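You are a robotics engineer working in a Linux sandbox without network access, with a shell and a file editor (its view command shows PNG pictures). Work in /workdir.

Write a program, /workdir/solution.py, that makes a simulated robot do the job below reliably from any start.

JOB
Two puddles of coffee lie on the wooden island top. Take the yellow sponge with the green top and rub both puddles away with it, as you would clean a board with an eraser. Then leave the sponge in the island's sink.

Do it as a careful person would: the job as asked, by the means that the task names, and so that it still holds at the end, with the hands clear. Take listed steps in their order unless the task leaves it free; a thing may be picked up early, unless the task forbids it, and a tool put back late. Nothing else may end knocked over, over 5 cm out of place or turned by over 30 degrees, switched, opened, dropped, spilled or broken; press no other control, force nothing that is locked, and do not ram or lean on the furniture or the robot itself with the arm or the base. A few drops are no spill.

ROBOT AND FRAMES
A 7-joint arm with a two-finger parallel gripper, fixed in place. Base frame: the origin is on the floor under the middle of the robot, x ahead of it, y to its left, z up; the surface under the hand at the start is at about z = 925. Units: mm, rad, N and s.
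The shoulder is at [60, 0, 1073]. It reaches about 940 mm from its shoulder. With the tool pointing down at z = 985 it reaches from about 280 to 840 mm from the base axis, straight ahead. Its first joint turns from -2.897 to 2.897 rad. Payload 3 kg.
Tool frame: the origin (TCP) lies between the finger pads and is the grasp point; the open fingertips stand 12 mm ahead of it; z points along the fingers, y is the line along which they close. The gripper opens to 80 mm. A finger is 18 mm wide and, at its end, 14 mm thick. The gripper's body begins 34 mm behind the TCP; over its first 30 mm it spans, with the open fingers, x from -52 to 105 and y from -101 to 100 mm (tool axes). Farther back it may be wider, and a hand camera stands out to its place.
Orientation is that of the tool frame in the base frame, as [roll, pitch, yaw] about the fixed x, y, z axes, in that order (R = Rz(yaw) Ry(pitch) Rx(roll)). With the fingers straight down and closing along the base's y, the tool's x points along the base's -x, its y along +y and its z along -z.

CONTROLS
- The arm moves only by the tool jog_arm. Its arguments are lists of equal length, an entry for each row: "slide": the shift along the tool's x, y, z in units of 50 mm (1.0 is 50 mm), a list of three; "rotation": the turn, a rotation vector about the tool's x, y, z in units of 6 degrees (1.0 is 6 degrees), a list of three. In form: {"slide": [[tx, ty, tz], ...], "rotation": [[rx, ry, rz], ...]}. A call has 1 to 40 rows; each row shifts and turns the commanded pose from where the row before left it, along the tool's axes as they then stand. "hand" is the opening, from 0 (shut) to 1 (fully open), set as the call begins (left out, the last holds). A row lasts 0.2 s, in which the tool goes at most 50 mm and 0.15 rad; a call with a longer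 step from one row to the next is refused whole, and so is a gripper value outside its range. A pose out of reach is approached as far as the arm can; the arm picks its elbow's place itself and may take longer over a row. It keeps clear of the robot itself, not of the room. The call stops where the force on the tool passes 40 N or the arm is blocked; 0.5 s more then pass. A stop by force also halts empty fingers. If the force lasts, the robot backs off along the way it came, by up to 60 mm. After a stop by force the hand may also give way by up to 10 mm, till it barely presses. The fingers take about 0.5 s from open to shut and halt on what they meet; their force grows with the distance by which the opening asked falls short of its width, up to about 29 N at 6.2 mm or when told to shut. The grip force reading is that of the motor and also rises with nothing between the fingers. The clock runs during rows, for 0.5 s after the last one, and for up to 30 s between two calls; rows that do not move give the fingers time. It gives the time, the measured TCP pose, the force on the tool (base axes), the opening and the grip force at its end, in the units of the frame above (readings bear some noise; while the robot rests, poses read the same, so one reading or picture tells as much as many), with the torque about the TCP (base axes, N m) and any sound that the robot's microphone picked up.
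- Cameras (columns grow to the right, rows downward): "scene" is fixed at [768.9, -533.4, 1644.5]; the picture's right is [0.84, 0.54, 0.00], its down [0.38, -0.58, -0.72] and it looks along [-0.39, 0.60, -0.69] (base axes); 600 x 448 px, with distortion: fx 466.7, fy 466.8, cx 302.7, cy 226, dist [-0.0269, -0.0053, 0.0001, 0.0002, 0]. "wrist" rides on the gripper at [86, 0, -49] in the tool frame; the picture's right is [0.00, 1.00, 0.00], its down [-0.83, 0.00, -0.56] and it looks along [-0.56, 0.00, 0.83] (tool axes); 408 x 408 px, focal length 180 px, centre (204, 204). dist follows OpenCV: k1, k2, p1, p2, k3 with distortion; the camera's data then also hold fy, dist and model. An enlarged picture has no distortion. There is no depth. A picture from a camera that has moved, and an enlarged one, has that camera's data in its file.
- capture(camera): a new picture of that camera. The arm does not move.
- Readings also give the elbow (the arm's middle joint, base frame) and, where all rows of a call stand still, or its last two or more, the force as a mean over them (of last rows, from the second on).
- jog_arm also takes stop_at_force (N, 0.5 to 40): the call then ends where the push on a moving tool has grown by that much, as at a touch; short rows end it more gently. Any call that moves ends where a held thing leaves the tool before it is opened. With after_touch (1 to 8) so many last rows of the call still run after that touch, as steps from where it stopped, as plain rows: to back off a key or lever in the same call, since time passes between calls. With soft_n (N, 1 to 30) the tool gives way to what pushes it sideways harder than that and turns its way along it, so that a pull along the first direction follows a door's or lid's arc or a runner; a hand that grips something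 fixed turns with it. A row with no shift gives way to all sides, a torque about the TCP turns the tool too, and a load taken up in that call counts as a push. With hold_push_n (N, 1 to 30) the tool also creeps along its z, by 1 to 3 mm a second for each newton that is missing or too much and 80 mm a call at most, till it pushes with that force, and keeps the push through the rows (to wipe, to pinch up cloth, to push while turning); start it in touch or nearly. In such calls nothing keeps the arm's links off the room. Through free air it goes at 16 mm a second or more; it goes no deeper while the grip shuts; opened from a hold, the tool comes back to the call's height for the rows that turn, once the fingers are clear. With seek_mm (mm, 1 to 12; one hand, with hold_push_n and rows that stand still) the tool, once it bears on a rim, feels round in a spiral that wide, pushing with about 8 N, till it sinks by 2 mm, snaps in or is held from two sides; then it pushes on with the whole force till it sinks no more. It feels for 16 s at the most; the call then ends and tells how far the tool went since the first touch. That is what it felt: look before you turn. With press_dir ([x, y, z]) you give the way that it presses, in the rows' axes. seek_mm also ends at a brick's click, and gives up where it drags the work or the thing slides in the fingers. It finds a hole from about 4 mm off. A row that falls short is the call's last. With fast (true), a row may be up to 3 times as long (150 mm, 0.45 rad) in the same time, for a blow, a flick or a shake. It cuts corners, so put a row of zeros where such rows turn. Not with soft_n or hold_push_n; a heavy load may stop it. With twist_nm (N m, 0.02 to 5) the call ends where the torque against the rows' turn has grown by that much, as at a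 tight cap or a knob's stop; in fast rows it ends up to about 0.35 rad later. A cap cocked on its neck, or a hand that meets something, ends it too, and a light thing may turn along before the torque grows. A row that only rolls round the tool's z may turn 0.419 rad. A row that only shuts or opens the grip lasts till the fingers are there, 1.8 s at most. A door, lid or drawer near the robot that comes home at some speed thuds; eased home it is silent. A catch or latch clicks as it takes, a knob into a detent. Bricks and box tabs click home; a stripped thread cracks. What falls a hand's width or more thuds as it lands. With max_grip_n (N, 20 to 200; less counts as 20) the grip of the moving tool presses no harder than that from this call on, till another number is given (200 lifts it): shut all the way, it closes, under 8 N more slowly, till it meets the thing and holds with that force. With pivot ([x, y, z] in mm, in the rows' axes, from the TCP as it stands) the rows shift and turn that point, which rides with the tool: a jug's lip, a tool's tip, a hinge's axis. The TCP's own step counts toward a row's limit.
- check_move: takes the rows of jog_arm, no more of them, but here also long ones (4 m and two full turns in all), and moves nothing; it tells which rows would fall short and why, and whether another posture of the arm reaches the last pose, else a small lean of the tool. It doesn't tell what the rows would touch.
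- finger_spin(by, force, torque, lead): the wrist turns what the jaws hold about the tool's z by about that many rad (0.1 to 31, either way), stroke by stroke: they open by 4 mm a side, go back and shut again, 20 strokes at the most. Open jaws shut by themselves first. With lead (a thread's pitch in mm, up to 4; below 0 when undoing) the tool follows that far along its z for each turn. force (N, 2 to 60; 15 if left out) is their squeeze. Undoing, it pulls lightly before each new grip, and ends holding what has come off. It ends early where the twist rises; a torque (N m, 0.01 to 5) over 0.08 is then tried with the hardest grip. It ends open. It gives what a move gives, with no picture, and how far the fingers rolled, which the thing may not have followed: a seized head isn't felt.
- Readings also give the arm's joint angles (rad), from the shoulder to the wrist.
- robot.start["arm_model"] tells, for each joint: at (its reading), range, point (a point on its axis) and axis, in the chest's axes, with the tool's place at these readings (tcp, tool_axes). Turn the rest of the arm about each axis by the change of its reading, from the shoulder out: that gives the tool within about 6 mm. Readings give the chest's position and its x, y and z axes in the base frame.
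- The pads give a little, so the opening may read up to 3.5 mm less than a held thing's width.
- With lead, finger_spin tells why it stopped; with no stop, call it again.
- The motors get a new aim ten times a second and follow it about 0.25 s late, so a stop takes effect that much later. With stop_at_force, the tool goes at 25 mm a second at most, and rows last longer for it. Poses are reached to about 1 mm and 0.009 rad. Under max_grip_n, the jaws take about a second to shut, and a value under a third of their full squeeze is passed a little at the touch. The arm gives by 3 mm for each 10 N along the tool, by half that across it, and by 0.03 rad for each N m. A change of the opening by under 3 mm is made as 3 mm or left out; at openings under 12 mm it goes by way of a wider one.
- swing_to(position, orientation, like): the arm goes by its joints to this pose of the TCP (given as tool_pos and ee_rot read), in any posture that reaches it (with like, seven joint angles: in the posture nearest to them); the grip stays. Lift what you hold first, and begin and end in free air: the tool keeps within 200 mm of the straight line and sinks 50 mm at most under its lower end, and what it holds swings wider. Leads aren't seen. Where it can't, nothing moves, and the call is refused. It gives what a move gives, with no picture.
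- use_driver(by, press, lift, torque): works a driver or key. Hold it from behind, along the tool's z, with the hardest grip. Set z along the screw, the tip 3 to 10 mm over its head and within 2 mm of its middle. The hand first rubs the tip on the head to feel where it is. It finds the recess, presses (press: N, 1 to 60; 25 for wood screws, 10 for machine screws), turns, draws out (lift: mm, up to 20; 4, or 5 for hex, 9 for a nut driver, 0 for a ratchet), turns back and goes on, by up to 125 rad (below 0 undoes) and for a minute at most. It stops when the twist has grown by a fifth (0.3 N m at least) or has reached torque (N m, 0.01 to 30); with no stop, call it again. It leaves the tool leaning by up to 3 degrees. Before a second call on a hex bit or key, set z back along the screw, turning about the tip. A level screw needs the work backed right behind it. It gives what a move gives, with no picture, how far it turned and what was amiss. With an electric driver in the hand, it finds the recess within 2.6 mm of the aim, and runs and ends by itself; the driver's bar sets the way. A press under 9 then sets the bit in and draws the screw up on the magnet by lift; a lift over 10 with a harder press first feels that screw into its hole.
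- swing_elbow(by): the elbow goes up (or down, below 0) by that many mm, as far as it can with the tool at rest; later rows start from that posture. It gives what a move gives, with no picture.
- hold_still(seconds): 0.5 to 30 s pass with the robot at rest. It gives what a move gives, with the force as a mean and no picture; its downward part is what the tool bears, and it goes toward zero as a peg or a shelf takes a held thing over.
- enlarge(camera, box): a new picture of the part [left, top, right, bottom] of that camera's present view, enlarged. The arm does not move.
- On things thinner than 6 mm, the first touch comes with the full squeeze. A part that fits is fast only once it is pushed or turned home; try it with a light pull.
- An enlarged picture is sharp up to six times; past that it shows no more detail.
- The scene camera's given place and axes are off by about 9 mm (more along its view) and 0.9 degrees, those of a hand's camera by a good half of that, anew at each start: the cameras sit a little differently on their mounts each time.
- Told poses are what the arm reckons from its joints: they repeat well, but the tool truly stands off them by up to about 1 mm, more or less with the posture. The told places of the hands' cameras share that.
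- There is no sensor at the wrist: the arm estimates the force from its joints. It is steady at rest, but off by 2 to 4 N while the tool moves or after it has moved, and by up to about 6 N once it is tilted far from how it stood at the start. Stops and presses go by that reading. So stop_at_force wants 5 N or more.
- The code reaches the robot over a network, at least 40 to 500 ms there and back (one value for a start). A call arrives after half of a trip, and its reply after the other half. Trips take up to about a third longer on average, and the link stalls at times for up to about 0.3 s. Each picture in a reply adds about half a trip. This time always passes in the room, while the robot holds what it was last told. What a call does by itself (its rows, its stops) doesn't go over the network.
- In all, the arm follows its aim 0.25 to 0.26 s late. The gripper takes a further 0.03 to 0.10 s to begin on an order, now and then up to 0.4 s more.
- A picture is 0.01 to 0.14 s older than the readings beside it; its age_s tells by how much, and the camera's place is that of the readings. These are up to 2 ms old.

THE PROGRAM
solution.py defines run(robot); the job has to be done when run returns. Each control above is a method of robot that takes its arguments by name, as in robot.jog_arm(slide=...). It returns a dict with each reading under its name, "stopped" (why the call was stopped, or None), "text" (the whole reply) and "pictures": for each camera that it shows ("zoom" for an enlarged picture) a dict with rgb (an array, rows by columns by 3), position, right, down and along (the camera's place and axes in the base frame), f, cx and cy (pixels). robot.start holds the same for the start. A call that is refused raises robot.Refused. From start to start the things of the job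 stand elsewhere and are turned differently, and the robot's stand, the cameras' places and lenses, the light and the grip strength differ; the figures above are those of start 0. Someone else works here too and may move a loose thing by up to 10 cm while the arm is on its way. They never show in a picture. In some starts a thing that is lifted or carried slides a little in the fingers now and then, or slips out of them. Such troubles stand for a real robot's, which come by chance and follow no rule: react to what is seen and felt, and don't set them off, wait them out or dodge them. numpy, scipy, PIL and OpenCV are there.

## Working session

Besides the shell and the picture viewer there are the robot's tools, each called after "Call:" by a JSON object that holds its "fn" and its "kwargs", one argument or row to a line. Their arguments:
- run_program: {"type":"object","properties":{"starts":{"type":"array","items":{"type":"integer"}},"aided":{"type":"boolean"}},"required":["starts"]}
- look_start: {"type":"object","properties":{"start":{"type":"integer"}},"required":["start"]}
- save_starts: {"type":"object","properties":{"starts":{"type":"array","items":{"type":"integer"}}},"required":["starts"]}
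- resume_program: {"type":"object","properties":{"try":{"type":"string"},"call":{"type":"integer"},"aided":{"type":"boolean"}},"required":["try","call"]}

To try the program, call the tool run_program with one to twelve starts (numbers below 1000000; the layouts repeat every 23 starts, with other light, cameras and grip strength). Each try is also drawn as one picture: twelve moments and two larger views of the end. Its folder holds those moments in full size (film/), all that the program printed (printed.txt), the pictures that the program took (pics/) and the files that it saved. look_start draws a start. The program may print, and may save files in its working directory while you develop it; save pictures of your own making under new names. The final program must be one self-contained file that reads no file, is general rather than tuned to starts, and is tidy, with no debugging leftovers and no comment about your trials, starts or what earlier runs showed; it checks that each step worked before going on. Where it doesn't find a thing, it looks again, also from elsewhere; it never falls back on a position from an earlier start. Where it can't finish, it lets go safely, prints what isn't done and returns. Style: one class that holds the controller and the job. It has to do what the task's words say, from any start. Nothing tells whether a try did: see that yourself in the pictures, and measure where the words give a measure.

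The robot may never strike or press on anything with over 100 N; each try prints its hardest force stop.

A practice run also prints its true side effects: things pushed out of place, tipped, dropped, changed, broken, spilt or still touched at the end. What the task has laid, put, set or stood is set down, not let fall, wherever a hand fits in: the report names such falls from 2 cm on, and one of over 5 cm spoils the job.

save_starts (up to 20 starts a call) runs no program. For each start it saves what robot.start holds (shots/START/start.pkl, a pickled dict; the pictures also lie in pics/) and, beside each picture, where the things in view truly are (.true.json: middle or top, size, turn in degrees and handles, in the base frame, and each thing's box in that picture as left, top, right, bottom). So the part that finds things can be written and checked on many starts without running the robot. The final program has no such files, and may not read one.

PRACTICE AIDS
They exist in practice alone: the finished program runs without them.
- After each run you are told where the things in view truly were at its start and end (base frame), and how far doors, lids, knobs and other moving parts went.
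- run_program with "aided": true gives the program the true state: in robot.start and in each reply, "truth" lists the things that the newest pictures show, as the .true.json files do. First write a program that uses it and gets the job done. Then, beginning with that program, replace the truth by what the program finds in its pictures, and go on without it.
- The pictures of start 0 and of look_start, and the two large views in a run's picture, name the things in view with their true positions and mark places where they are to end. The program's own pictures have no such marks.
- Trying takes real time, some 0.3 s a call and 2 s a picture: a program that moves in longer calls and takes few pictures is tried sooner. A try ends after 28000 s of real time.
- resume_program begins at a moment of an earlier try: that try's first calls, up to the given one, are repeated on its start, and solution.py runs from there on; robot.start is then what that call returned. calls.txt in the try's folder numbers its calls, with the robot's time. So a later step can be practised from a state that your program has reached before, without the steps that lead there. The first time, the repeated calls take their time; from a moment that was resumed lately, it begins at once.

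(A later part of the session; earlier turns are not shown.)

View /workdir/pics/t.png

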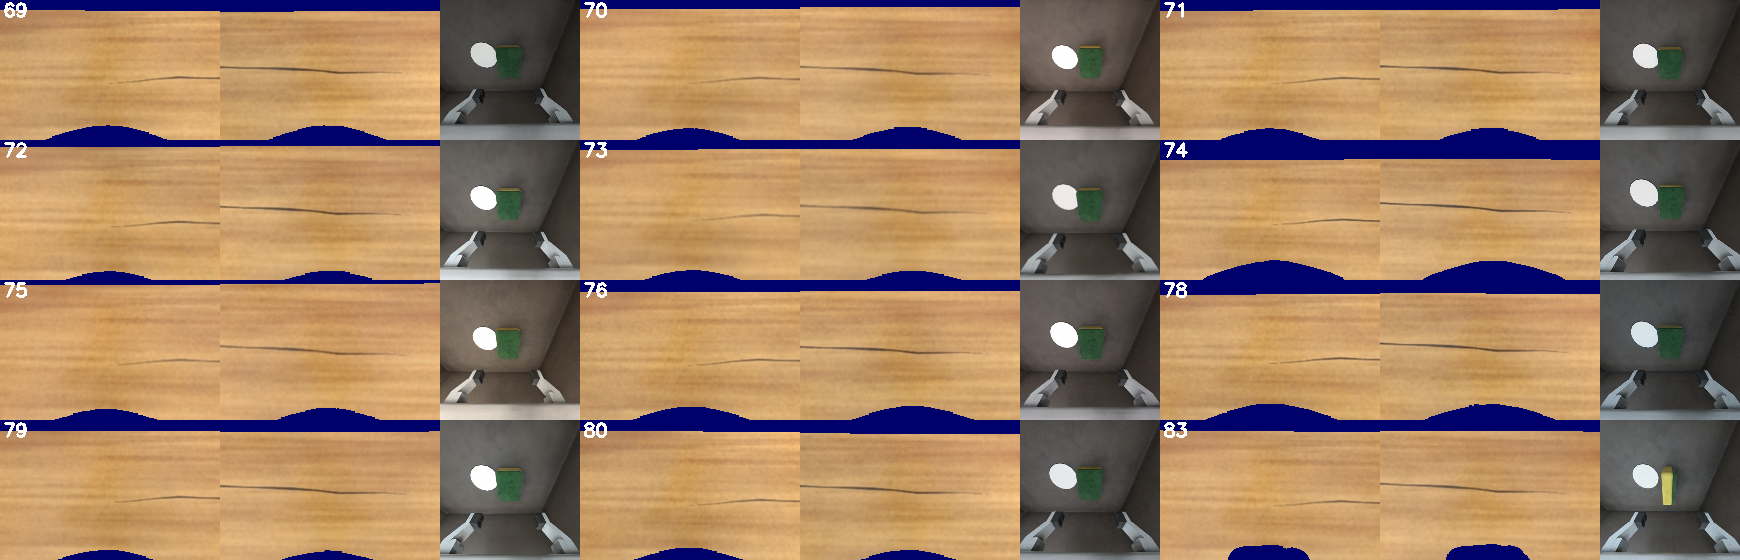

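```bash
cd /workdir && cat main.py
```

```text
"""Rub two puddles of coffee off the island top with the sponge, then leave the sponge in the sink.

Lengths are in mm, angles in rad, forces in N; places are in the base frame.
"""
from collections import namedtuple
from itertools import combinations

import cv2
import numpy as np
from scipy.optimize import least_squares
from scipy.spatial.transform import Rotation

# The robot.
SLIDE_UNIT = 50.0
TURN_UNIT = np.radians(6.0)
MAX_ROWS = 40
ROW_TURN = 0.12
REACH = 860.0
MAX_OPENING = 80.0
FINGERTIP = 12.0                                          # ahead of the TCP
PADS = np.array([[0.0, -43.9, 2.2], [0.0, 43.9, 2.2]])    # open pads, tool frame
PAD_WINDOWS = ((70, 240, 185, 345), (223, 240, 338, 345))  # where the wrist camera sees them
HAND_OUTLINE = np.array([[x, y, 0.0] for x in (-52.0, 110.0) for y in (-101.0, 101.0)])

# The things.
PUDDLES = 2
ROUGH_TOP = 925.0
SPONGE_SIZE = np.array([92.0, 62.0, 32.0])
SPONGE_ROUNDING = 8.0
SPONGE_SHADE = 11.0      # so much of its foot is too dark to show its colour
SINK_RIM = 25.0
DEEPEST_SINK = 260.0

# The way of working.
SURVEY = ([(420, -150), (420, 80), (420, 300), (400, 500)],
          [(440, 560), (480, 380), (480, 180), (470, -30), (400, -300)])
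SURVEY_HEIGHT = 315.0
SURVEY_TILT = 0.2
CLEARANCE = 64.0         # of whatever travels, over the top
CHECK_HEIGHT = 120.0
GRIP_DEPTH = 6.0         # of the TCP under the sponge's top
GRIP_FORCE = 20.0
RUB_FORCE = 8.0
RUB_MARGIN = 15.0
RUB_PASSES = 3
MAX_ROUNDS = 8
MAX_PICKS = 8

View = namedtuple("View", "rgb tint position axes f centre tool")
Sponge = namedtuple("Sponge", "centre yaw size misfit")
Sink = namedtuple("Sink", "centre yaw size")
Patch = namedtuple("Patch", "low high")


class Failed(Exception):
    """The job cannot go on."""


class Slipped(Exception):
    """The sponge has left the fingers or no longer sits well in them."""


def about_z(yaw):
    return Rotation.from_euler("z", yaw).as_matrix()


def hand_down(yaw, tilt=0.0):
    """Tool axes with the fingers down; at yaw 0 the camera is on the robot's side."""
    return about_z(yaw) @ np.diag([-1.0, 1.0, -1.0]) @ Rotation.from_euler("y", -tilt).as_matrix()


def yaw_of(axes):
    return np.arctan2(-axes[1, 0], -axes[0, 0])


def sponge_outline(centre, yaw, size):
    """Points round the upper and the lower edge of the sponge."""
    angles = (np.arange(24) + 0.5) * np.pi / 12
    circle = np.column_stack([np.cos(angles), np.sin(angles)])
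    edge = np.sign(circle) * (size[:2] / 2 - SPONGE_ROUNDING) + SPONGE_ROUNDING * circle
    rings = [np.column_stack([edge, np.full(len(edge), z)]) for z in (size[2] / 2, SPONGE_SHADE - size[2] / 2)]
    return np.vstack(rings) @ about_z(yaw).T + centre


def project(view, points):
    local = (np.asarray(points, float) - view.position) @ view.axes
    return view.centre + view.f * local[..., :2] / np.maximum(local[..., 2:], 1e-6)


def ray(view, pixel):
    direction = view.axes @ np.append((np.asarray(pixel) - view.centre) / view.f, 1.0)
    return direction / np.linalg.norm(direction)


def grid(low, high, cell):
    return np.stack(np.meshgrid(np.arange(low[0], high[0], cell), np.arange(low[1], high[1], cell),
                                indexing="ij"), -1)


def tint_of(rgb):
    """Per pixel: log red/green, log green/blue and log green."""
    log = np.log(cv2.GaussianBlur(rgb.astype(np.float32), (0, 0), 0.7) + 4.0)
    return np.dstack([log[..., 0] - log[..., 1], log[..., 1] - log[..., 2], log[..., 1]])


def clean(mask, operation, size):
    disc = cv2.getStructuringElement(cv2.MORPH_ELLIPSE, (size, size))
    return cv2.morphologyEx(mask.astype(np.uint8), operation, disc) > 0


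def blobs(mask, least):
    """The connected parts of a mask with at least so many cells, largest first."""
    count, labels, stats, _ = cv2.connectedComponentsWithStats(mask.astype(np.uint8))
    order = sorted(range(1, count), key=lambda i: -stats[i, cv2.CC_STAT_AREA])
    return [labels == i for i in order if stats[i, cv2.CC_STAT_AREA] >= least]


def border(mask, gap, width):
    return clean(mask, cv2.MORPH_DILATE, 2 * (gap + width) + 1) & ~clean(mask, cv2.MORPH_DILATE, 2 * gap + 1)


# Colour classes; they take a tint from which the wood's has been subtracted.
def is_wood(tint):
    red, yellow = tint[..., 0], tint[..., 1]
    return (red > -0.12) & (red < 0.2) & (yellow > -0.2) & (yellow - red < 0.3) & (tint[..., 2] > -0.6)


def is_grey(tint):
    return (tint[..., 0] < -0.08) & (tint[..., 0] > -0.4) & (tint[..., 1] < -0.2)


def is_coffee(tint):
    return (tint[..., 0] > 0.11) & (tint[..., 2] < -0.35)


def is_sponge(tint):
    return (tint[..., 1] - tint[..., 0] > 0.27) & (tint[..., 0] < -0.01)


class WipeJob:
    """Moves the arm, reads the wrist camera and does the job step by step."""

    def __init__(self, robot):
        self.robot = robot
        self.reading = robot.start
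        self.mount_error = np.zeros(3)
        self.wood = np.zeros(3, np.float32)
        self.top = ROUGH_TOP
        self.sink = None
        self.entry_side = 1.0     # the end of the sink that is next to the puddles
        self.sponge = None        # where it was last seen lying, as long as that may still hold
        self.puddles = []         # found and not yet rubbed away
        self.wiped = 0
        self.hang = None          # how far the held sponge's foot is under the TCP; None if none is held
        self.held_width = 0.0
        self.in_sink = False

    # ---------------------------------------------------------------- moving

    @property
    def position(self):
        return np.array(self.reading["tool_pos"], float)

    @property
    def axes(self):
        return Rotation.from_euler("xyz", self.reading["ee_rot"]).as_matrix()

    @property
    def level(self):
        """The TCP height at which fingers and sponge clear the low things and the sink's rim."""
        return self.top + CLEARANCE + (2 * FINGERTIP if self.hang is None else self.hang)

    def jog(self, slides, turns, **options):
        """Run rows, in as many calls as they need; return why they stopped, or None."""
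        for first in range(0, len(slides), MAX_ROWS):
            rows = slice(first, first + MAX_ROWS)
            self.reading = self.robot.jog_arm(slide=(np.array(slides[rows]) / SLIDE_UNIT).tolist(),
                                              rotation=(np.array(turns[rows]) / TURN_UNIT).tolist(), **options)
            if self.reading["stopped"]:
                return self.reading["stopped"]
        return None

    def stay(self, rows, **options):
        return self.jog(np.zeros((rows, 3)), np.zeros((rows, 3)), **options)

    def follow(self, points, axes, step, **options):
        """Go through the points in straight lines, turning to the axes on the first."""
        here, now = self.position, self.axes
        slides, turns = [], []
        for point in np.array(points, float):
            turn = Rotation.from_matrix(now.T @ axes).as_rotvec()
            rows = int(np.ceil(max(np.linalg.norm(point - here) / step, np.linalg.norm(turn) / ROW_TURN, 1)))
            for _ in range(rows):
                slides.append(now.T @ (point - here) / rows)
                turns.append(turn / rows)
                now = now @ Rotation.from_rotvec(turn / rows).as_matrix()
            here = point
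        stopped = self.jog(slides, turns, **options)
        if self.hang is not None:
            self.check_hold(stopped)
        return stopped

    def go(self, xy, z, axes, step=30.0, within=5.0):
        """Move through free air and make sure that the tool has arrived."""
        target = np.array([xy[0], xy[1], z], float)
        for _ in range(4):
            stopped = self.follow([target], axes, step)
            if stopped and ("force" in stopped or "block" in stopped):
                raise Failed(f"the arm met something on its way ({stopped})")
            askew = Rotation.from_matrix(self.axes.T @ axes).magnitude()
            if np.linalg.norm(self.position - target) < within and askew < 0.04:
                return
        raise Failed(f"the arm does not reach {target.round().tolist()}")

    def rise(self, z):
        if self.position[2] < z - 5.0:
            self.go(self.position[:2], z, self.axes, step=20.0, within=10.0)

    def travel(self, xy, z, axes):
        """Go to a place by way of the travelling level; a wide turn is made through yaw 0."""
        self.rise(self.level)
        if abs(yaw_of(axes) - yaw_of(self.axes)) > 2.6:
            self.go(self.position[:2], self.position[2], hand_down(0.0))
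        self.go(xy, max(z, self.level), axes)
        if z < self.level:
            self.go(xy, z, axes, step=20.0)

    def touch_down(self, xy, lowest, axes):
        """Lower the held sponge till it bears on something; False if it meets nothing."""
        for _ in range(6):
            if not self.follow([[*xy, lowest]], axes, 5.0, stop_at_force=6.0):
                return False
            height = self.position[2]
            self.check_hold(self.stay(6, hold_push_n=5.0))
            if height - self.position[2] < 7.0:
                return True
        return False

    # ---------------------------------------------------------------- the fingers

    def open_hand(self, opening=MAX_OPENING):
        self.hang = None
        for _ in range(4):
            if abs(self.reading["grip_width"] - opening) < 3.0:
                return
            self.stay(4, hand=opening / MAX_OPENING)
        raise Failed("the fingers do not open")

    def grip(self):
        """Shut the fingers till they rest; True if the squeezed sponge keeps them apart."""
        for _ in range(6):
            width = self.reading["grip_width"]
            self.stay(3, hand=0.0, max_grip_n=GRIP_FORCE)
            if abs(self.reading["grip_width"] - width) < 1.0:
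                break
        return 5.0 < self.reading["grip_width"] < 50.0

    def check_hold(self, stopped):
        doubtful = (stopped and "left" in stopped) or abs(self.reading["grip_width"] - self.held_width) > 4.0
        if doubtful:
            if not self.grip():
                self.hang = None
                raise Slipped("the sponge slipped out of the fingers")
            self.held_width = self.reading["grip_width"]

    # ---------------------------------------------------------------- pictures

    def view_of(self, picture):
        axes = np.column_stack([picture["right"], picture["down"], picture["along"]])
        rgb = np.asarray(picture["rgb"])
        return View(rgb, tint_of(rgb) - self.wood, np.array(picture["position"]) + self.axes @ self.mount_error,
                    axes, picture["f"], np.array([picture["cx"], picture["cy"]]) - 0.5, (self.position, self.axes))

    def look(self):
        return self.view_of(self.robot.capture(camera="wrist")["pictures"]["wrist"])

    def from_above(self, view, cells, z):
        """The view's tint at cells of a level plane, with the wood's brightness as zero; NaN where unseen."""
        pixels = project(view, np.dstack([cells, np.full(cells.shape[:2], z)])).astype(np.float32)
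        tint = cv2.remap(view.tint, pixels[..., 0], pixels[..., 1], cv2.INTER_LINEAR,
                         borderMode=cv2.BORDER_REPLICATE)
        position, axes = view.tool
        fingers = project(view, position + axes @ [10.0, 0.0, FINGERTIP + 2.0])[1]
        tint[(pixels < 0).any(-1) | (pixels[..., 0] > view.rgb.shape[1] - 1) | (pixels[..., 1] > fingers)] = np.nan
        wood = (np.abs(tint[..., :2]) < 0.12).all(-1)
        if wood.any():
            tint[..., 2] -= np.median(tint[..., 2][wood])
        return tint

    def calibrate(self, views):
        """Learn the wood's colour and, from the dark pads of the open fingers, where the camera sits."""
        tints = np.concatenate([view.tint[:240].reshape(-1, 3) for view in views])
        warm = (tints[:, 0] > 0.1) & (tints[:, 1] > 0.25) & (tints[:, 2] > np.median(tints[:, 2]))
        if warm.mean() < 0.02:
            raise Failed("no wooden top is in sight")
        self.wood = np.array([*np.median(tints[warm, :2], axis=0), 0.0], np.float32)

        brightest = np.max([cv2.GaussianBlur(view.rgb, (0, 0), 0.8).max(2) for view in views], axis=0)
        position, axes = views[0].tool
        matrix, vector = np.zeros((3, 3)), np.zeros(3)
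        for pad, (left, upper, right, lower) in zip(PADS, PAD_WINDOWS):
            window = brightest[upper:lower, left:right]
            dark, light = np.percentile(window, [6, 60])
            found = blobs(clean(window < dark + 0.4 * (light - dark), cv2.MORPH_OPEN, 11), 500)
            pixel = np.argwhere(found[0]).mean(0)[::-1] + [left, upper] if found else \
                project(views[0], position + axes @ pad)
            direction = ray(views[0], pixel)
            across = np.eye(3) - np.outer(direction, direction)
            matrix += across
            vector += across @ (position + axes @ pad)
        error = axes.T @ (np.linalg.solve(matrix, vector) - views[0].position)
        if np.linalg.norm(error) < 22.0:
            self.mount_error = error
        return [view._replace(tint=view.tint - self.wood, position=view.position + view.tool[1] @ self.mount_error)
                for view in views]

    # ---------------------------------------------------------------- finding things

    def find_top(self, views):
        """The height at which the views of the wood and its marks agree best."""
        cells = grid((300, -450), (850, 700), 4.0)
        heights = np.arange(ROUGH_TOP - 40.0, ROUGH_TOP + 41.0, 2.0)
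        woods = [is_wood(self.from_above(view, cells, ROUGH_TOP)) for view in views]
        flat = clean(np.sum(woods, axis=0) >= 2, cv2.MORPH_CLOSE, 21)
        costs = []
        for z in heights:
            tints = [self.from_above(view, cells, z)[flat] for view in views]
            costs.append(np.nanmean([np.minimum(np.abs(a - b), 0.3) for a, b in combinations(tints, 2)]))
        return float(heights[np.argmin(np.convolve(np.pad(costs, 1, "edge"), np.ones(3), "valid"))])

    def find_sink(self, views):
        """The large grey rectangle that has wood all round it."""
        cell = 4.0
        cells = grid((200, -700), (1050, 700), cell)
        tints = [self.from_above(view, cells, self.top) for view in views]
        wood = np.any([is_wood(tint) for tint in tints], axis=0)
        grey = clean(np.any([is_grey(tint) for tint in tints], axis=0) & ~wood, cv2.MORPH_CLOSE, 3)
        for blob in blobs(clean(grey, cv2.MORPH_OPEN, 41), 250 * 250 / cell ** 2):
            centre, size, degrees = cv2.minAreaRect(cells[blob].astype(np.float32))
            quarters = round(degrees / 90.0)
            size = np.roll(size, quarters % 2) + cell
            sink = Sink(np.array(centre), np.radians(degrees - 90.0 * quarters), size)
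            ring = border(blob, 2, 4)
            local = (cells[ring] - sink.centre) @ about_z(sink.yaw)[:2, :2]
            sides = [way * local[:, axis] > size[axis] / 2 for axis in (0, 1) for way in (-1, 1)]
< truncated lines 347-361 >
...       if blob.sum() * cell ** 2 < 20000 and is_wood(ring).mean() > 0.6 and not np.isnan(ring).any():
                    seen.append((view.position, blob))
        flat = []
        for (from_a, a), (from_b, b) in combinations(seen, 2):
            baseline = from_b - from_a
            overlap = (a & b).sum() / (a | b).sum()
            if overlap > 0.6 and np.linalg.norm(baseline[:2]) > 150.0:
                parallax = (cells[a].mean(0) - cells[b].mean(0)) @ baseline[:2] / (baseline[:2] @ baseline[:2])
                if abs(parallax * (from_a[2] - self.top)) < 11.0:
                    flat.append((overlap, a | b))
        puddles = []
        for _, blob in sorted(flat, key=lambda entry: -entry[0]):
            if np.linalg.norm(cells[blob].mean(0)) < REACH and not any((blob & other).any() for other in puddles):
                puddles.append(blob)
        return [Patch(cells[blob].min(0), cells[blob].max(0)) for blob in puddles[:PUDDLES]]

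    def over_sink(self, xy, margin=0.0):
        """Whether all the points lie inside the sink's walls by the margin."""
        local = (np.asarray(xy) - self.sink.centre) @ about_z(self.sink.yaw)[:2, :2]
        return bool((np.abs(local) < self.sink.size / 2 - SINK_RIM - margin).all())

    def fit_sponge(self, view, blob, size, foot, doubt):
        """Fit the sponge's shape, its foot within about doubt of that height, to the outline of a blob."""
        angles = np.arange(24) * np.pi / 12
        ways = np.array([np.cos(angles), np.sin(angles)])
        pixels = np.argwhere(blob)[:, ::-1]
        outline = (pixels @ ways).max(0)
        direction = ray(view, pixels.mean(0))
        height = foot + size[2] / 2
        distance = (height - view.position[2]) / min(direction[2], -0.05)

        def errors(pose):
            drawn = project(view, sponge_outline(pose[:3], pose[3], size))
            return np.append((drawn @ ways).max(0) - outline, (pose[2] - height) / doubt)

        best = min((least_squares(errors, [*(view.position + distance * direction), yaw], loss="soft_l1",
                                  x_scale=[1, 1, 1, 0.02], max_nfev=25) for yaw in (0.0, 1.05, 2.1)),
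                   key=lambda fit: fit.cost)
        return Sponge(best.x[:3], best.x[3] % np.pi, size,
                      np.sqrt(2 * best.cost / len(angles)) / (1.0 + 0.02 * np.sqrt(blob.sum())))

    def find_sponge(self, view):
        """The sponge in one view, lying on any face on the top or in the sink; None if it is not seen."""
        mask = clean(clean(is_sponge(view.tint), cv2.MORPH_OPEN, 3), cv2.MORPH_CLOSE, 3)
        found = []
        for blob in blobs(mask, 50)[:5]:
            direction = ray(view, np.argwhere(blob).mean(0)[::-1])
            if direction[2] > -0.3:
                continue
            spot = (view.position + direction * (self.top - view.position[2]) / direction[2])[:2]
            if np.linalg.norm(spot) > REACH + 60.0:
                continue
            rests = [(self.top, 2.0)] if view.tool[0][2] > self.top else []
            if self.sink and (not rests or self.over_sink(spot)):
                rests.append((self.top - DEEPEST_SINK * 0.7, 30.0))
            for foot, doubt in rests:
                for order, unusual in (((0, 1, 2), 0.0), ((0, 2, 1), 0.15), ((1, 2, 0), 0.25)):
                    fit = self.fit_sponge(view, blob, SPONGE_SIZE[list(order)], foot, doubt)
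                    found.append(fit._replace(misfit=fit.misfit + unusual))
        best = min(found, key=lambda fit: fit.misfit, default=None)
        return best if best and best.misfit < 1.2 else None

    def look_round(self, places):
        views = []
        if np.linalg.norm(self.position[:2] - places[-1]) < np.linalg.norm(self.position[:2] - places[0]):
            places = places[::-1]
        for place in places:
            self.travel(place, self.top + SURVEY_HEIGHT, hand_down(0.0, SURVEY_TILT))
            views.append(self.look())
        return views

    def best_sponge(self, views):
        found = [(np.linalg.norm(fit.centre - view.position) * (0.5 + fit.misfit), fit)
                 for view in views for fit in [self.find_sponge(view)] if fit]
        return min(found, key=lambda entry: entry[0])[1] if found else None

    # ---------------------------------------------------------------- the steps

    def survey(self):
        self.open_hand()
        views = self.calibrate(self.look_round(SURVEY[0]))
        self.top = self.find_top(views)
        self.sink, puddles = self.find_sink(views), self.find_puddles(views)
        if not self.sink or len(puddles) < PUDDLES:
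            views += self.look_round(SURVEY[1])
            self.sink, puddles = self.find_sink(views), self.find_puddles(views)
        if not self.sink or not puddles:
            raise Failed("the sink was not found" if puddles else "no puddle was found")
        self.sponge = self.best_sponge(views)
        self.entry_side = np.sign((puddles[0].low - self.sink.centre) @ about_z(self.sink.yaw)[:2, 1])
        self.puddles = sorted(puddles, key=lambda patch: np.linalg.norm(patch.low - self.sink.centre))

    def search_sponge(self):
        """Look for the sponge from where the hand is, then from the survey places."""
        near_tap = self.over_sink(self.position[:2], -100.0)
        self.rise(self.level if near_tap else self.top + 200.0)
        sponge = self.find_sponge(self.look())
        for places in SURVEY:
            sponge = sponge or self.best_sponge(self.look_round(places))
        if not sponge:
            raise Failed("the sponge was not found")
        return sponge

    def grip_axes(self, sponge):
        """Of the two ways to span the sponge's width, the nearer one that the arm's last joint allows."""
        bearing = np.arctan2(sponge.centre[1], sponge.centre[0])
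        yaws = [yaw for yaw in sponge.yaw + np.pi * np.arange(-1, 2) if -1.75 < yaw - bearing < 2.0]
        return hand_down(min(yaws, key=lambda yaw: abs(yaw - yaw_of(self.axes))))

    def hover(self, sponge, clearance):
        """Put the open fingers over the sponge and look at it from there."""
        xy, axes = sponge.centre[:2], self.grip_axes(sponge)
        z = sponge.centre[2] + sponge.size[2] / 2 + clearance
        if sponge.centre[2] < self.top - 40.0:
            self.in_sink = True
            beside_tap = (xy - self.sink.centre) @ about_z(self.sink.yaw)[:2, :2] * [1.0, self.entry_side]
            if not (self.over_sink((HAND_OUTLINE @ axes.T)[:, :2] + xy) and beside_tap @ [-0.6, 0.8] > 15.0):
                raise Failed("the sponge fell into the sink, too near its wall or the tap to be taken up again")
        if np.linalg.norm(self.position[:2] - xy) < 25.0 and abs(yaw_of(axes) - yaw_of(self.axes)) < 0.3:
            self.go(xy, z, axes, step=20.0, within=2.5)
        else:
            self.travel(xy, z, axes)
        return self.find_sponge(self.look())

    def still_there(self, sponge):
        """Whether the sponge shows where it should, in the part of the picture that the fingers leave free."""
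        view = self.look()
        expected = np.zeros(view.rgb.shape[:2], np.uint8)
        corners = project(view, sponge_outline(sponge.centre, sponge.yaw, sponge.size)).round().astype(np.int32)
        cv2.fillConvexPoly(expected, cv2.convexHull(corners), 1)
        free = slice(0, int(project(view, self.position)[1]))
        expected, seen = expected[free] > 0, is_sponge(view.tint[free])
        return (expected & seen).sum() > 0.7 * (expected | seen).sum()

    def pick_sponge(self):
        """One attempt to take the sponge across its width and lift it; True if it is held."""
        self.open_hand()
        sponge, self.sponge = self.sponge or self.search_sponge(), None
        sponge = self.hover(sponge, 125.0)
        for _ in range(4):
            if not sponge:
                return False
            aim, sponge = sponge, self.hover(sponge, 45.0)
            if sponge and np.linalg.norm(sponge.centre - aim.centre) < 6.0 and abs(np.sin(sponge.yaw - aim.yaw)) < 0.1:
                break
        else:
            return False

        xy, axes = sponge.centre[:2], self.grip_axes(sponge)
        crown = sponge.centre[2] + sponge.size[2] / 2
        depth = np.clip(sponge.size[2] - 35.0, GRIP_DEPTH, 22.0)
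        self.open_hand(sponge.size[1] + 12.0)
        self.go(xy, crown + FINGERTIP + 22.0, axes, step=15.0, within=2.0)
        self.follow([[*xy, crown - depth]], axes, 5.0, stop_at_force=8.0)
        if self.position[2] > crown - depth + 4.0 or not self.still_there(sponge) or not self.grip():
            return False
        self.hang, self.held_width, self.in_sink = sponge.size[2] - depth, self.reading["grip_width"], False
        self.rise(self.level)
        return True

    def inspect(self, patch):
        """The tint of a patch and its surroundings, seen past the held sponge."""
        middle = (patch.low + patch.high) / 2
        self.travel(middle + [68.0, 0.0], self.top + CHECK_HEIGHT, hand_down(0.0))
        view = self.look()
        for held in blobs(clean(is_sponge(view.tint), cv2.MORPH_OPEN, 9), 2000):
            view.tint[clean(held, cv2.MORPH_DILATE, 17)] = np.nan
        cells = grid(middle - [70, 110], middle + [70, 110], 1.0)
        return cells, self.from_above(view, cells, self.top)

    def rub(self, patch):
        """Press the sponge on the top and stroke it to and fro over the patch, lane by lane."""
        middle, half = (patch.low + patch.high) / 2, (patch.high - patch.low) / 2 + RUB_MARGIN
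        axes, resting = hand_down(0.0), self.top + self.hang
        self.travel(middle, resting + 30.0, axes)
        touched = self.touch_down(middle, max(resting - 12.0, self.top + FINGERTIP), axes)
        if not touched or self.position[2] > resting + 10.0:
            raise Slipped("the sponge has shifted in the fingers")
        spread = max(half[0] - 35.0, 12.0)
        lanes = np.linspace(-spread, spread, max(3, int(np.ceil(spread / 12.0)) + 1))
        side = 1.0
        for _ in range(RUB_PASSES):
            z, points = self.position[2], []
            for lane in lanes:
                points += [[*(middle + [lane, way * half[1]]), z] for way in (-side, side)]
                side = -side
            lanes = lanes[::-1]
            stopped = self.follow(points, axes, 15.0, hold_push_n=RUB_FORCE)
            if stopped or self.position[2] < self.top + FINGERTIP + 2.0:
                raise Slipped(f"the rubbing was cut short ({stopped or 'the fingertips came near the top'})")

    def wipe(self, patch):
        """Rub till no coffee shows and a further round leaves the wood as it was."""
        before = None
        for _ in range(MAX_ROUNDS):
            self.rub(patch)
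            cells, tint = self.inspect(patch)
            near = ((cells > patch.low - 25.0) & (cells < patch.high + 25.0)).all(-1)
            left = blobs(clean(is_coffee(tint), cv2.MORPH_OPEN, 5) & near, 25)
            for blob in left:
                patch = Patch(np.minimum(patch.low, cells[blob].min(0)), np.maximum(patch.high, cells[blob].max(0)))
            if not left and before is not None and self.lightening(before, tint, near) < 0.03:
                return
            before = None if left else tint
        raise Failed("a puddle does not rub away")

    @staticmethod
    def lightening(before, after, area):
        """By what share the most changed spot of an area has gained in blue, which coffee takes most."""
        gain = (after[..., 2] - after[..., 1]) - (before[..., 2] - before[..., 1])
        seen = np.isfinite(gain)
        if (seen & area).sum() < 0.5 * area.sum():
            return np.inf
        gain = np.where(seen, np.clip(gain - np.median(gain[seen]), -0.15, 0.15), 0.0).astype(np.float32)
        return float(cv2.GaussianBlur(gain, (0, 0), 7.0)[area].max())

    def wipe_all(self):
        """Wipe the puddles that were found; look again for one that the sponge may have hidden."""
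        while self.wiped < PUDDLES:
            if not self.puddles:
                self.puddles = self.find_puddles(self.look_round(SURVEY[0]))
            if not self.puddles:
                return
            self.wipe(self.puddles[0])
            self.puddles.pop(0)
            self.wiped += 1

    def leave_in_sink(self):
        """Set the sponge on the sink's floor at the end next to the puddles, away from the tap over the middle."""
        sink, axes = self.sink, hand_down(self.sink.yaw)
        across, along = about_z(sink.yaw)[:2, :2].T
        room = max(sink.size[1] / 2 - SINK_RIM - HAND_OUTLINE[:, 1].max() - 32.0, 0.0)
        xy = sink.centre + 10.0 * across + room * along * self.entry_side
        self.travel(xy, self.level, axes)
        if not self.touch_down(xy, self.top - DEEPEST_SINK, axes) or self.position[2] > self.top - 60.0:
            raise Failed("the sink's floor was not felt")
        self.follow([self.position + [0.0, 0.0, 2.0]], axes, 2.0)
        self.open_hand()
        self.go(xy, self.position[2] + 100.0, axes, step=15.0, within=10.0)
        sponge = self.find_sponge(self.look())
        self.rise(self.top + CHECK_HEIGHT)
        sponge = sponge or self.search_sponge()
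        self.in_sink = sponge.centre[2] < self.top - 40.0 and self.over_sink(sponge.centre[:2])

    def let_go(self):
        """Set a held sponge down where it is, and take the open hand up."""
        try:
            if self.hang is not None:
                xy = self.position[:2]
                lowest = self.top - DEEPEST_SINK if self.over_sink(xy) else self.top + FINGERTIP
                self.touch_down(xy, lowest, self.axes)
        except Slipped:
            pass
        self.open_hand()
        self.rise(self.level)

    def work(self):
        self.survey()
        for _ in range(MAX_PICKS):
            try:
                if not self.pick_sponge():
                    self.let_go()
                    continue
                self.wipe_all()
                self.leave_in_sink()
                if self.in_sink:
                    return
            except Slipped as trouble:
                print(f"Taking the sponge anew: {trouble}.")
                self.let_go()
        raise Failed("the sponge could not be kept in hand")

    def run(self):
        try:
            self.work()
        except (Failed, self.robot.Refused) as trouble:
            print(f"Stopped: {trouble}.")
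            try:
                self.let_go()
            except (Failed, self.robot.Refused) as further:
                print(f"The hand could not be cleared: {further}.")
        if self.wiped < PUDDLES:
            print(f"Not done: {PUDDLES - self.wiped} of the {PUDDLES} puddles not rubbed away.")
        if not self.in_sink:
            print("Not done: the sponge is not in the sink.")
        if self.in_sink and self.wiped == PUDDLES:
            print("Both puddles are rubbed away and the sponge lies in the sink.")


def run(robot):
    WipeJob(robot).run()
```

```bash
cd /workdir && cat dbg_tail.py ed.py summ.py; ls runs
```

```text
import pickle as _pk
def _log(*a): print(*a, file=open('log.txt','a'))
def _wrap(name, show):
    f=getattr(WipeJob,name)
    def g(self,*a,**k):
        r=f(self,*a,**k); _log(name,self.reading['t'],show(self,r,a,k)); return r
    setattr(WipeJob,name,g)
np.set_printoptions(precision=2,suppress=True,linewidth=250)
_wrap('jog',lambda s,r,a,k:f"{s.reading['tool_pos']} F{s.reading['contact_force']} w{s.reading['grip_width']} {k} {(r or '')[:60]}")
for _n in('find_sponge','find_puddles','find_sink','find_top','still_there','pick_sponge','touch_down'): _wrap(_n,lambda s,r,a,k:r)
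_wrap('calibrate',lambda s,r,a,k:(s.mount_error,s.wood))
_l=WipeJob.lightening
def _lt(*a):
    r=_l(*a); _log('lightening',round(r,4)); return r
WipeJob.lightening=staticmethod(_lt)
_i=WipeJob.inspect
def _in(self,patch):
    r=_i(self,patch); np.save(f"insp_{self.wiped}_{int(self.reading['t']):04d}.npy",r[1].astype(np.float16)); return r
WipeJob.inspect=_in
class Ed:
    def __init__(s): s.s=open('main.py').read()
    def rep(s,a,b):
        assert s.s.count(a)==1,(s.s.count(a),a); s.s=s.s.replace(a,b)
    def between(s,a,b,new):
        i=s.s.index(a); k=s.s.index(b,i); s.s=s.s[:i]+new+s.s[k:]
    def save(s):
        compile(s.s,'main','exec'); open('main.py','w').write(s.s); open('solution.py','w').write(s.s+open('dbg_tail.py').read())
import sys,glob,re,numpy as np,cv2,os
rows=[]
for d in sorted(sum([glob.glob(f'runs/{a}*') for a in sys.argv[1:]],[])):
    t=open(d+'/log.txt').read().splitlines()
    li=[l.split()[1] for l in t if l.startswith('light')]
    picks=[l.split()[-1] for l in t if l.startswith('pick_')]
    J=[l for l in t if l.startswith('jog')]
    rub=[l for l in J if "'hold_push_n': 8" in l]
    z=[float(re.search(r'\[.*?, .*?, (.*?)\]',l)[1]) for l in rub]
    i0=J.index(rub[0]) if rub else 0
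    k0=next((i for i,l in enumerate(J) if 'max_grip' in l),0)
    ws=[float(re.search(r' w([\d.]+)',l)[1]) for l in J[k0:-3] if "'hand'" not in l]
    st=[l.split('} ')[-1][:45] for l in J if 'stopped' in l and 'changed by' not in l and 'tool chang' not in l and 'stop_at' not in l]
    top=[l.split()[-1] for l in t if l.startswith('find_top')]
    print(d[5:],'top',*top,'picks',*picks,'gain',*li,'rubz',min(z,default=0),max(z,default=0),'w',min(ws,default=0),max(ws,default=0),st or '')
    fs=sorted(glob.glob(d+'/insp_*.npy')); ims=[]
    for k in '01':
        f=[x for x in fs if f'insp_{k}' in x]
        if f:
            a=np.nan_to_num(np.load(f[-1]).astype(np.float32),nan=-9); g=np.exp(a[...,2])*160
            ims.append(np.clip(np.dstack([g*np.exp(-a[...,1]-.41),g,g*np.exp(a[...,0]+.25)]),0,255).astype(np.uint8)[:140,:220])
        else: ims.append(np.zeros((140,220,3),np.uint8))
    last=sorted(glob.glob(d+'/pics/*wrist.png'))[-1]; ims.append(cv2.resize(cv2.imread(last),(140,140)))
    im=np.hstack(ims); cv2.putText(im,d.split('start')[-1],(3,16),0,.6,(255,255,255),2); rows.append(im)
while len(rows)%3: rows.append(rows[0]*0)
cv2.imwrite('pics/t.png',np.vstack([np.hstack(rows[i:i+3]) for i in range(0,len(rows),3)]))
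003_start0
004_start15
004_start8
005_start24
006_start25
006_start26
006_start27
006_start29
006_start30
006_start33
006_start35
006_start36
006_start40
006_start41
006_start42
006_start45
007_start54
007_start58
007_start61
008_start69
008_start70
008_start71
008_start72
008_start73
008_start74
008_start75
008_start76
008_start78
008_start79
008_start80
008_start83
```

```bash
cd /workdir && sed -n 343,364p main.py; cut -c1-230 runs/008_start83/log.txt | tail -n +12
```

```text
            ring = border(blob, 2, 4)
            local = (cells[ring] - sink.centre) @ about_z(sink.yaw)[:2, :2]
            sides = [way * local[:, axis] > size[axis] / 2 for axis in (0, 1) for way in (-1, 1)]
            if blob.sum() * cell ** 2 > 0.9 * size.prod() and all(wood[ring][side].sum() > 0.4 * side.sum() for side in sides):
                return sink
        return None

    def find_puddles(self, views):
        """Red-brown patches amid wood; flat ones lie at the same place from two sides, an apple does not."""
        cell = 2.0
        cells = grid((250, -500), (900, 800), cell)
        seen = []
        for view in views:
            tint = self.from_above(view, cells, self.top)
            coffee = clean(clean(is_coffee(tint), cv2.MORPH_OPEN, 3), cv2.MORPH_CLOSE, 7)
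            for blob in blobs(coffee, 600 / cell ** 2):
                ring = tint[border(blob, 3, 4)]
                if blob.sum() * cell ** 2 < 20000 and is_wood(ring).mean() > 0.6 and not np.isnan(ring).any():
                    seen.append((view.position, blob))
        flat = []
        for (from_a, a), (from_b, b) in combinations(seen, 2):
            baseline = from_b - from_a
find_sponge 10.0 Sponge(centre=array([627.96, 148.78, 938.69]), yaw=np.float64(1.8092232610694396), size=array([92., 62., 32.]), misfit=np.float64(0.3439125785579627))
jog 15.2 [631.0, 147.7, 1075.9] F[-0.7, -0.2, 0.4] w80.0 {} 
find_sponge 15.2 Sponge(centre=array([630.07, 144.3 , 941.31]), yaw=np.float64(1.7374495258548508), size=array([92., 62., 32.]), misfit=np.float64(0.1206436787018954))
jog 17.0 [630.1, 143.6, 1002.7] F[0.0, 0.3, -0.2] w80.0 {} 
find_sponge 17.0 Sponge(centre=array([629.55, 145.23, 940.4 ]), yaw=np.float64(1.747746764579184), size=array([92., 62., 32.]), misfit=np.float64(0.14974892778485505))
jog 18.9 [629.9, 143.5, 1002.6] F[0.0, 0.3, -0.2] w73.9 {'hand': np.float64(0.925)} 
jog 19.9 [629.2, 146.1, 989.6] F[-0.1, -1.2, -0.3] w73.9 {} 
jog 22.1 [629.4, 145.5, 951.6] F[0.3, -0.7, -0.3] w73.9 {'stop_at_force': 8.0} 
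still_there 22.1 True
jog 25.4 [630.0, 145.3, 953.0] F[-0.2, -0.4, 3.0] w26.2 {'hand': 0.0, 'max_grip_n': 20.0} 
jog 26.7 [630.0, 145.0, 953.1] F[0.0, -0.5, 3.4] w24.3 {'hand': 0.0, 'max_grip_n': 20.0} 
jog 27.9 [630.0, 145.0, 953.1] F[0.0, -0.5, 3.5] w24.3 {'hand': 0.0, 'max_grip_n': 20.0} 
jog 29.4 [629.3, 144.8, 1013.3] F[1.3, -1.2, -1.3] w24.0 {} 
pick_sponge 29.4 True
jog 32.4 [536.1, 251.4, 1014.5] F[0.6, -0.9, -1.1] w23.7 {} 
jog 33.5 [536.4, 251.1, 981.1] F[-0.2, 0.0, -0.1] w23.7 {} 
jog 35.7 [537.1, 250.5, 956.7] F[-0.7, 0.0, 2.3] w24.0 {'stop_at_force': 6.0} stopped in row 8: the force on the tool changed by as much a
jog 37.5 [537.1, 250.8, 955.1] F[-1.0, -0.1, 3.6] w24.3 {'hold_push_n': 5.0} 
touch_down 37.5 True
jog 44.0 [555.0, 294.4, 948.0] F[-0.5, -8.2, 8.7] w24.6 {'hold_push_n': 8.0} 
jog 49.8 [517.3, 210.1, 948.3] F[0.5, 5.2, 7.9] w24.6 {'hold_push_n': 8.0} 
jog 55.7 [555.0, 291.2, 947.8] F[-0.5, -6.2, 9.2] w24.6 {'hold_push_n': 8.0} 
jog 57.1 [553.5, 293.7, 1011.7] F[-0.1, 0.0, -1.2] w23.7 {} 
jog 58.9 [604.5, 250.6, 1044.3] F[-0.4, -0.8, -1.5] w21.8 {} 
jog 60.4 [536.0, 251.0, 1015.1] F[1.0, -0.2, -0.9] w21.4 {} 
jog 61.4 [536.8, 250.7, 982.5] F[-0.1, -2.1, 2.9] w5.1 {} 
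jog 62.7 [537.0, 250.4, 982.4] F[0.0, -2.0, 2.6] w4.2 {'hand': 0.0, 'max_grip_n': 20.0} 
jog 64.5 [536.1, 250.8, 981.5] F[0.5, 0.1, 0.6] w80.0 {'hand': 1.0} 
jog 65.6 [535.8, 250.4, 1012.9] F[1.2, -1.2, -1.1] w80.0 {} 
jog 67.5 [536.4, 250.7, 1124.7] F[-0.8, -1.0, -1.3] w80.0 {} 
find_sponge 67.5 Sponge(centre=array([536.13, 289.44, 954.97]), yaw=np.float64(3.138878547555931), size=array([92., 32., 62.]), misfit=np.float64(0.4744057318212296))
jog 68.9 [536.0, 290.8, 1110.9] F[0.6, -0.5, -1.0] w80.0 {} 
find_sponge 68.9 Sponge(centre=array([536.06, 289.22, 954.03]), yaw=np.float64(0.003056406778563871), size=array([92., 32., 62.]), misfit=np.float64(0.5884593837544476))
jog 70.8 [536.5, 289.1, 1030.0] F[0.0, 0.2, 0.4] w80.0 {} 
find_sponge 70.8 Sponge(centre=array([534.93, 288.75, 955.36]), yaw=np.float64(3.1384678323198214), size=array([92., 32., 62.]), misfit=np.float64(0.5949287242181435))
jog 73.4 [536.5, 289.1, 1030.1] F[0.1, 0.2, 0.2] w43.8 {'hand': np.float64(0.55)} 
jog 74.2 [534.8, 288.7, 1020.4] F[-0.3, -0.2, 0.5] w43.8 {} 
jog 77.3 [534.8, 289.1, 964.3] F[0.5, -0.5, -0.2] w43.8 {'stop_at_force': 8.0} 
still_there 77.3 True
jog 80.0 [534.8, 289.0, 964.5] F[0.3, -0.5, -0.2] w13.4 {'hand': 0.0, 'max_grip_n': 20.0} 
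jog 81.2 [534.8, 289.0, 964.4] F[0.3, -0.5, -0.2] w13.4 {'hand': 0.0, 'max_grip_n': 20.0} 
jog 83.2 [534.9, 288.3, 1028.6] F[-0.2, -0.4, -0.8] w15.0 {} 
pick_sponge 83.2 True
jog 84.2 [536.1, 251.6, 1029.0] F[0.0, 0.5, -0.4] w13.4 {} 
jog 85.3 [536.2, 251.4, 994.8] F[-0.2, -0.7, 0.6] w13.4 {} 
jog 88.0 [537.0, 250.3, 960.9] F[-1.0, -0.8, 4.3] w13.4 {'stop_at_force': 6.0} stopped in row 9: the force on the tool changed by as much a
jog 89.8 [536.2, 250.5, 960.6] F[-0.5, -0.8, 4.6] w13.4 {'hold_push_n': 5.0} 
touch_down 89.8 True
jog 96.3 [553.9, 294.7, 955.0] F[0.3, -5.1, 6.4] w10.9 {'hold_push_n': 8.0} 
jog 102.2 [519.0, 209.2, 955.2] F[0.2, 4.6, 6.1] w10.9 {'hold_push_n': 8.0} 
jog 108.0 [553.6, 293.0, 955.0] F[-0.6, -3.9, 5.5] w10.9 {'hold_push_n': 8.0} 
jog 109.5 [553.1, 293.5, 1025.8] F[0.1, -1.5, -0.3] w10.9 {} 
jog 110.8 [604.4, 251.1, 1044.8] F[-1.0, -0.1, -0.2] w10.9 {} 
jog 112.3 [535.8, 250.8, 1029.6] F[1.7, -1.1, -1.2] w10.9 {} 
jog 113.3 [535.9, 250.9, 994.9] F[0.5, -0.2, -0.9] w10.9 {} 
jog 115.8 [536.1, 251.0, 963.0] F[-1.2, 0.2, 2.9] w10.9 {'stop_at_force': 6.0} stopped in row 9: the force on the tool changed by as much a
jog 117.7 [536.5, 251.2, 961.7] F[-1.2, 0.5, 4.9] w10.9 {'hold_push_n': 5.0} 
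touch_down 117.7 True
jog 124.1 [554.0, 295.2, 954.5] F[-0.7, -5.3, 5.8] w10.9 {'hold_push_n': 8.0} 
jog 130.0 [519.0, 209.2, 954.9] F[1.0, 4.7, 6.8] w10.9 {'hold_push_n': 8.0} 
jog 135.8 [553.5, 292.6, 954.6] F[-1.2, -4.6, 7.1] w10.6 {'hold_push_n': 8.0} 
jog 137.3 [553.1, 293.8, 1025.8] F[-0.3, -1.6, 0.2] w10.9 {} 
jog 138.5 [604.2, 250.1, 1044.1] F[-0.2, 0.6, -0.7] w10.9 {} 
lightening 0.0068
jog 140.8 [550.9, 433.4, 1029.4] F[0.6, -0.8, 0.2] w10.9 {} 
jog 141.9 [552.4, 432.9, 996.5] F[1.0, -0.2, 0.1] w10.9 {} 
jog 144.5 [552.8, 433.0, 962.7] F[0.2, -0.9, 2.5] w10.9 {'stop_at_force': 6.0} stopped in row 9: the force on the tool changed by as much a
jog 146.3 [551.9, 432.5, 961.4] F[0.9, -0.4, 4.5] w10.9 {'hold_push_n': 5.0} 
touch_down 146.3 True
jog 152.8 [569.9, 479.2, 953.7] F[-0.8, -5.5, 6.3] w10.6 {'hold_push_n': 8.0} 
jog 158.6 [534.1, 389.6, 955.6] F[1.6, 5.1, 6.7] w10.9 {'hold_push_n': 8.0} 
jog 164.5 [570.2, 476.6, 954.4] F[-1.1, -5.3, 6.9] w10.6 {'hold_push_n': 8.0} 
jog 165.9 [569.6, 478.0, 1025.9] F[0.1, -0.4, -1.0] w10.9 {} 
jog 167.2 [619.5, 433.0, 1045.6] F[1.0, -0.4, -0.8] w10.9 {} 
jog 168.7 [552.7, 432.7, 1027.9] F[0.2, -0.6, -0.7] w10.9 {} 
jog 169.8 [552.1, 433.8, 995.5] F[1.7, 0.5, 0.6] w10.9 {} 
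jog 172.3 [552.7, 432.6, 963.6] F[0.0, -0.7, 3.8] w10.9 {'stop_at_force': 6.0} stopped in row 9: the force on the tool changed by as much a
jog 174.2 [552.1, 432.1, 962.8] F[0.5, -0.9, 4.6] w10.9 {'hold_push_n': 5.0} 
touch_down 174.2 True
jog 180.7 [570.7, 479.7, 955.3] F[0.2, -5.7, 7.2] w10.6 {'hold_push_n': 8.0} 
jog 186.5 [533.5, 389.1, 955.7] F[1.2, 4.8, 6.6] w10.9 {'hold_push_n': 8.0} 
jog 192.4 [570.5, 476.8, 955.1] F[-0.4, -5.7, 6.4] w10.6 {'hold_push_n': 8.0} 
jog 193.8 [569.7, 477.9, 1026.2] F[1.1, 0.2, -0.5] w10.9 {} 
jog 195.1 [620.7, 433.3, 1044.7] F[0.0, -0.2, -0.4] w10.9 {} 
lightening 0.0367
jog 196.7 [551.7, 431.5, 1029.7] F[0.2, -1.2, 0.8] w10.9 {} 
jog 197.8 [552.1, 433.7, 994.9] F[0.8, -0.9, 0.3] w10.9 {} 
jog 200.4 [552.8, 433.6, 963.6] F[-0.3, -1.0, 2.8] w10.9 {'stop_at_force': 6.0} stopped in row 9: the force on the tool changed by as much a
jog 202.2 [552.7, 433.5, 962.0] F[-0.1, -0.7, 4.4] w10.9 {'hold_push_n': 5.0} 
touch_down 202.2 True
jog 208.7 [569.7, 479.5, 955.7] F[-0.1, -5.2, 6.7] w10.6 {'hold_push_n': 8.0} 
jog 214.5 [533.9, 389.3, 956.1] F[0.5, 3.5, 7.5] w10.9 {'hold_push_n': 8.0} 
jog 220.4 [570.0, 476.0, 954.4] F[-0.3, -4.5, 6.5] w10.6 {'hold_push_n': 8.0} 
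jog 221.8 [569.7, 477.5, 1026.0] F[0.3, -0.5, -0.8] w10.9 {} 
jog 223.1 [619.8, 433.6, 1044.3] F[-0.5, 0.0, 0.6] w10.9 {} 
lightening 0.0064
jog 227.4 [619.3, -77.2, 1030.6] F[0.1, 0.3, 0.2] w10.9 {} 
jog 239.5 [620.9, -78.7, 779.4] F[-0.8, -1.9, 3.4] w10.9 {'stop_at_force': 6.0} stopped in row 14: the force on the tool changed by as much 
jog 241.3 [620.6, -78.2, 778.8] F[-0.8, -2.1, 4.4] w10.9 {'hold_push_n': 5.0} 
touch_down 241.3 True
jog 242.2 [620.5, -77.8, 779.4] F[-0.6, -1.7, 3.6] w10.9 {} 
jog 244.0 [620.0, -78.0, 778.0] F[-0.5, -0.7, 0.3] w79.4 {'hand': 1.0} 
jog 246.1 [617.7, -75.5, 878.3] F[0.0, -0.7, -1.0] w79.4 {} 
find_sponge 246.1 Sponge(centre=array([622.74, -81.06, 768.77]), yaw=np.float64(3.1359880770504325), size=array([92., 32., 62.]), misfit=np.float64(0.5631907398468905))
jog 248.8 [617.9, -76.2, 1045.5] F[0.1, -0.3, -1.1] w79.4 {} 
```

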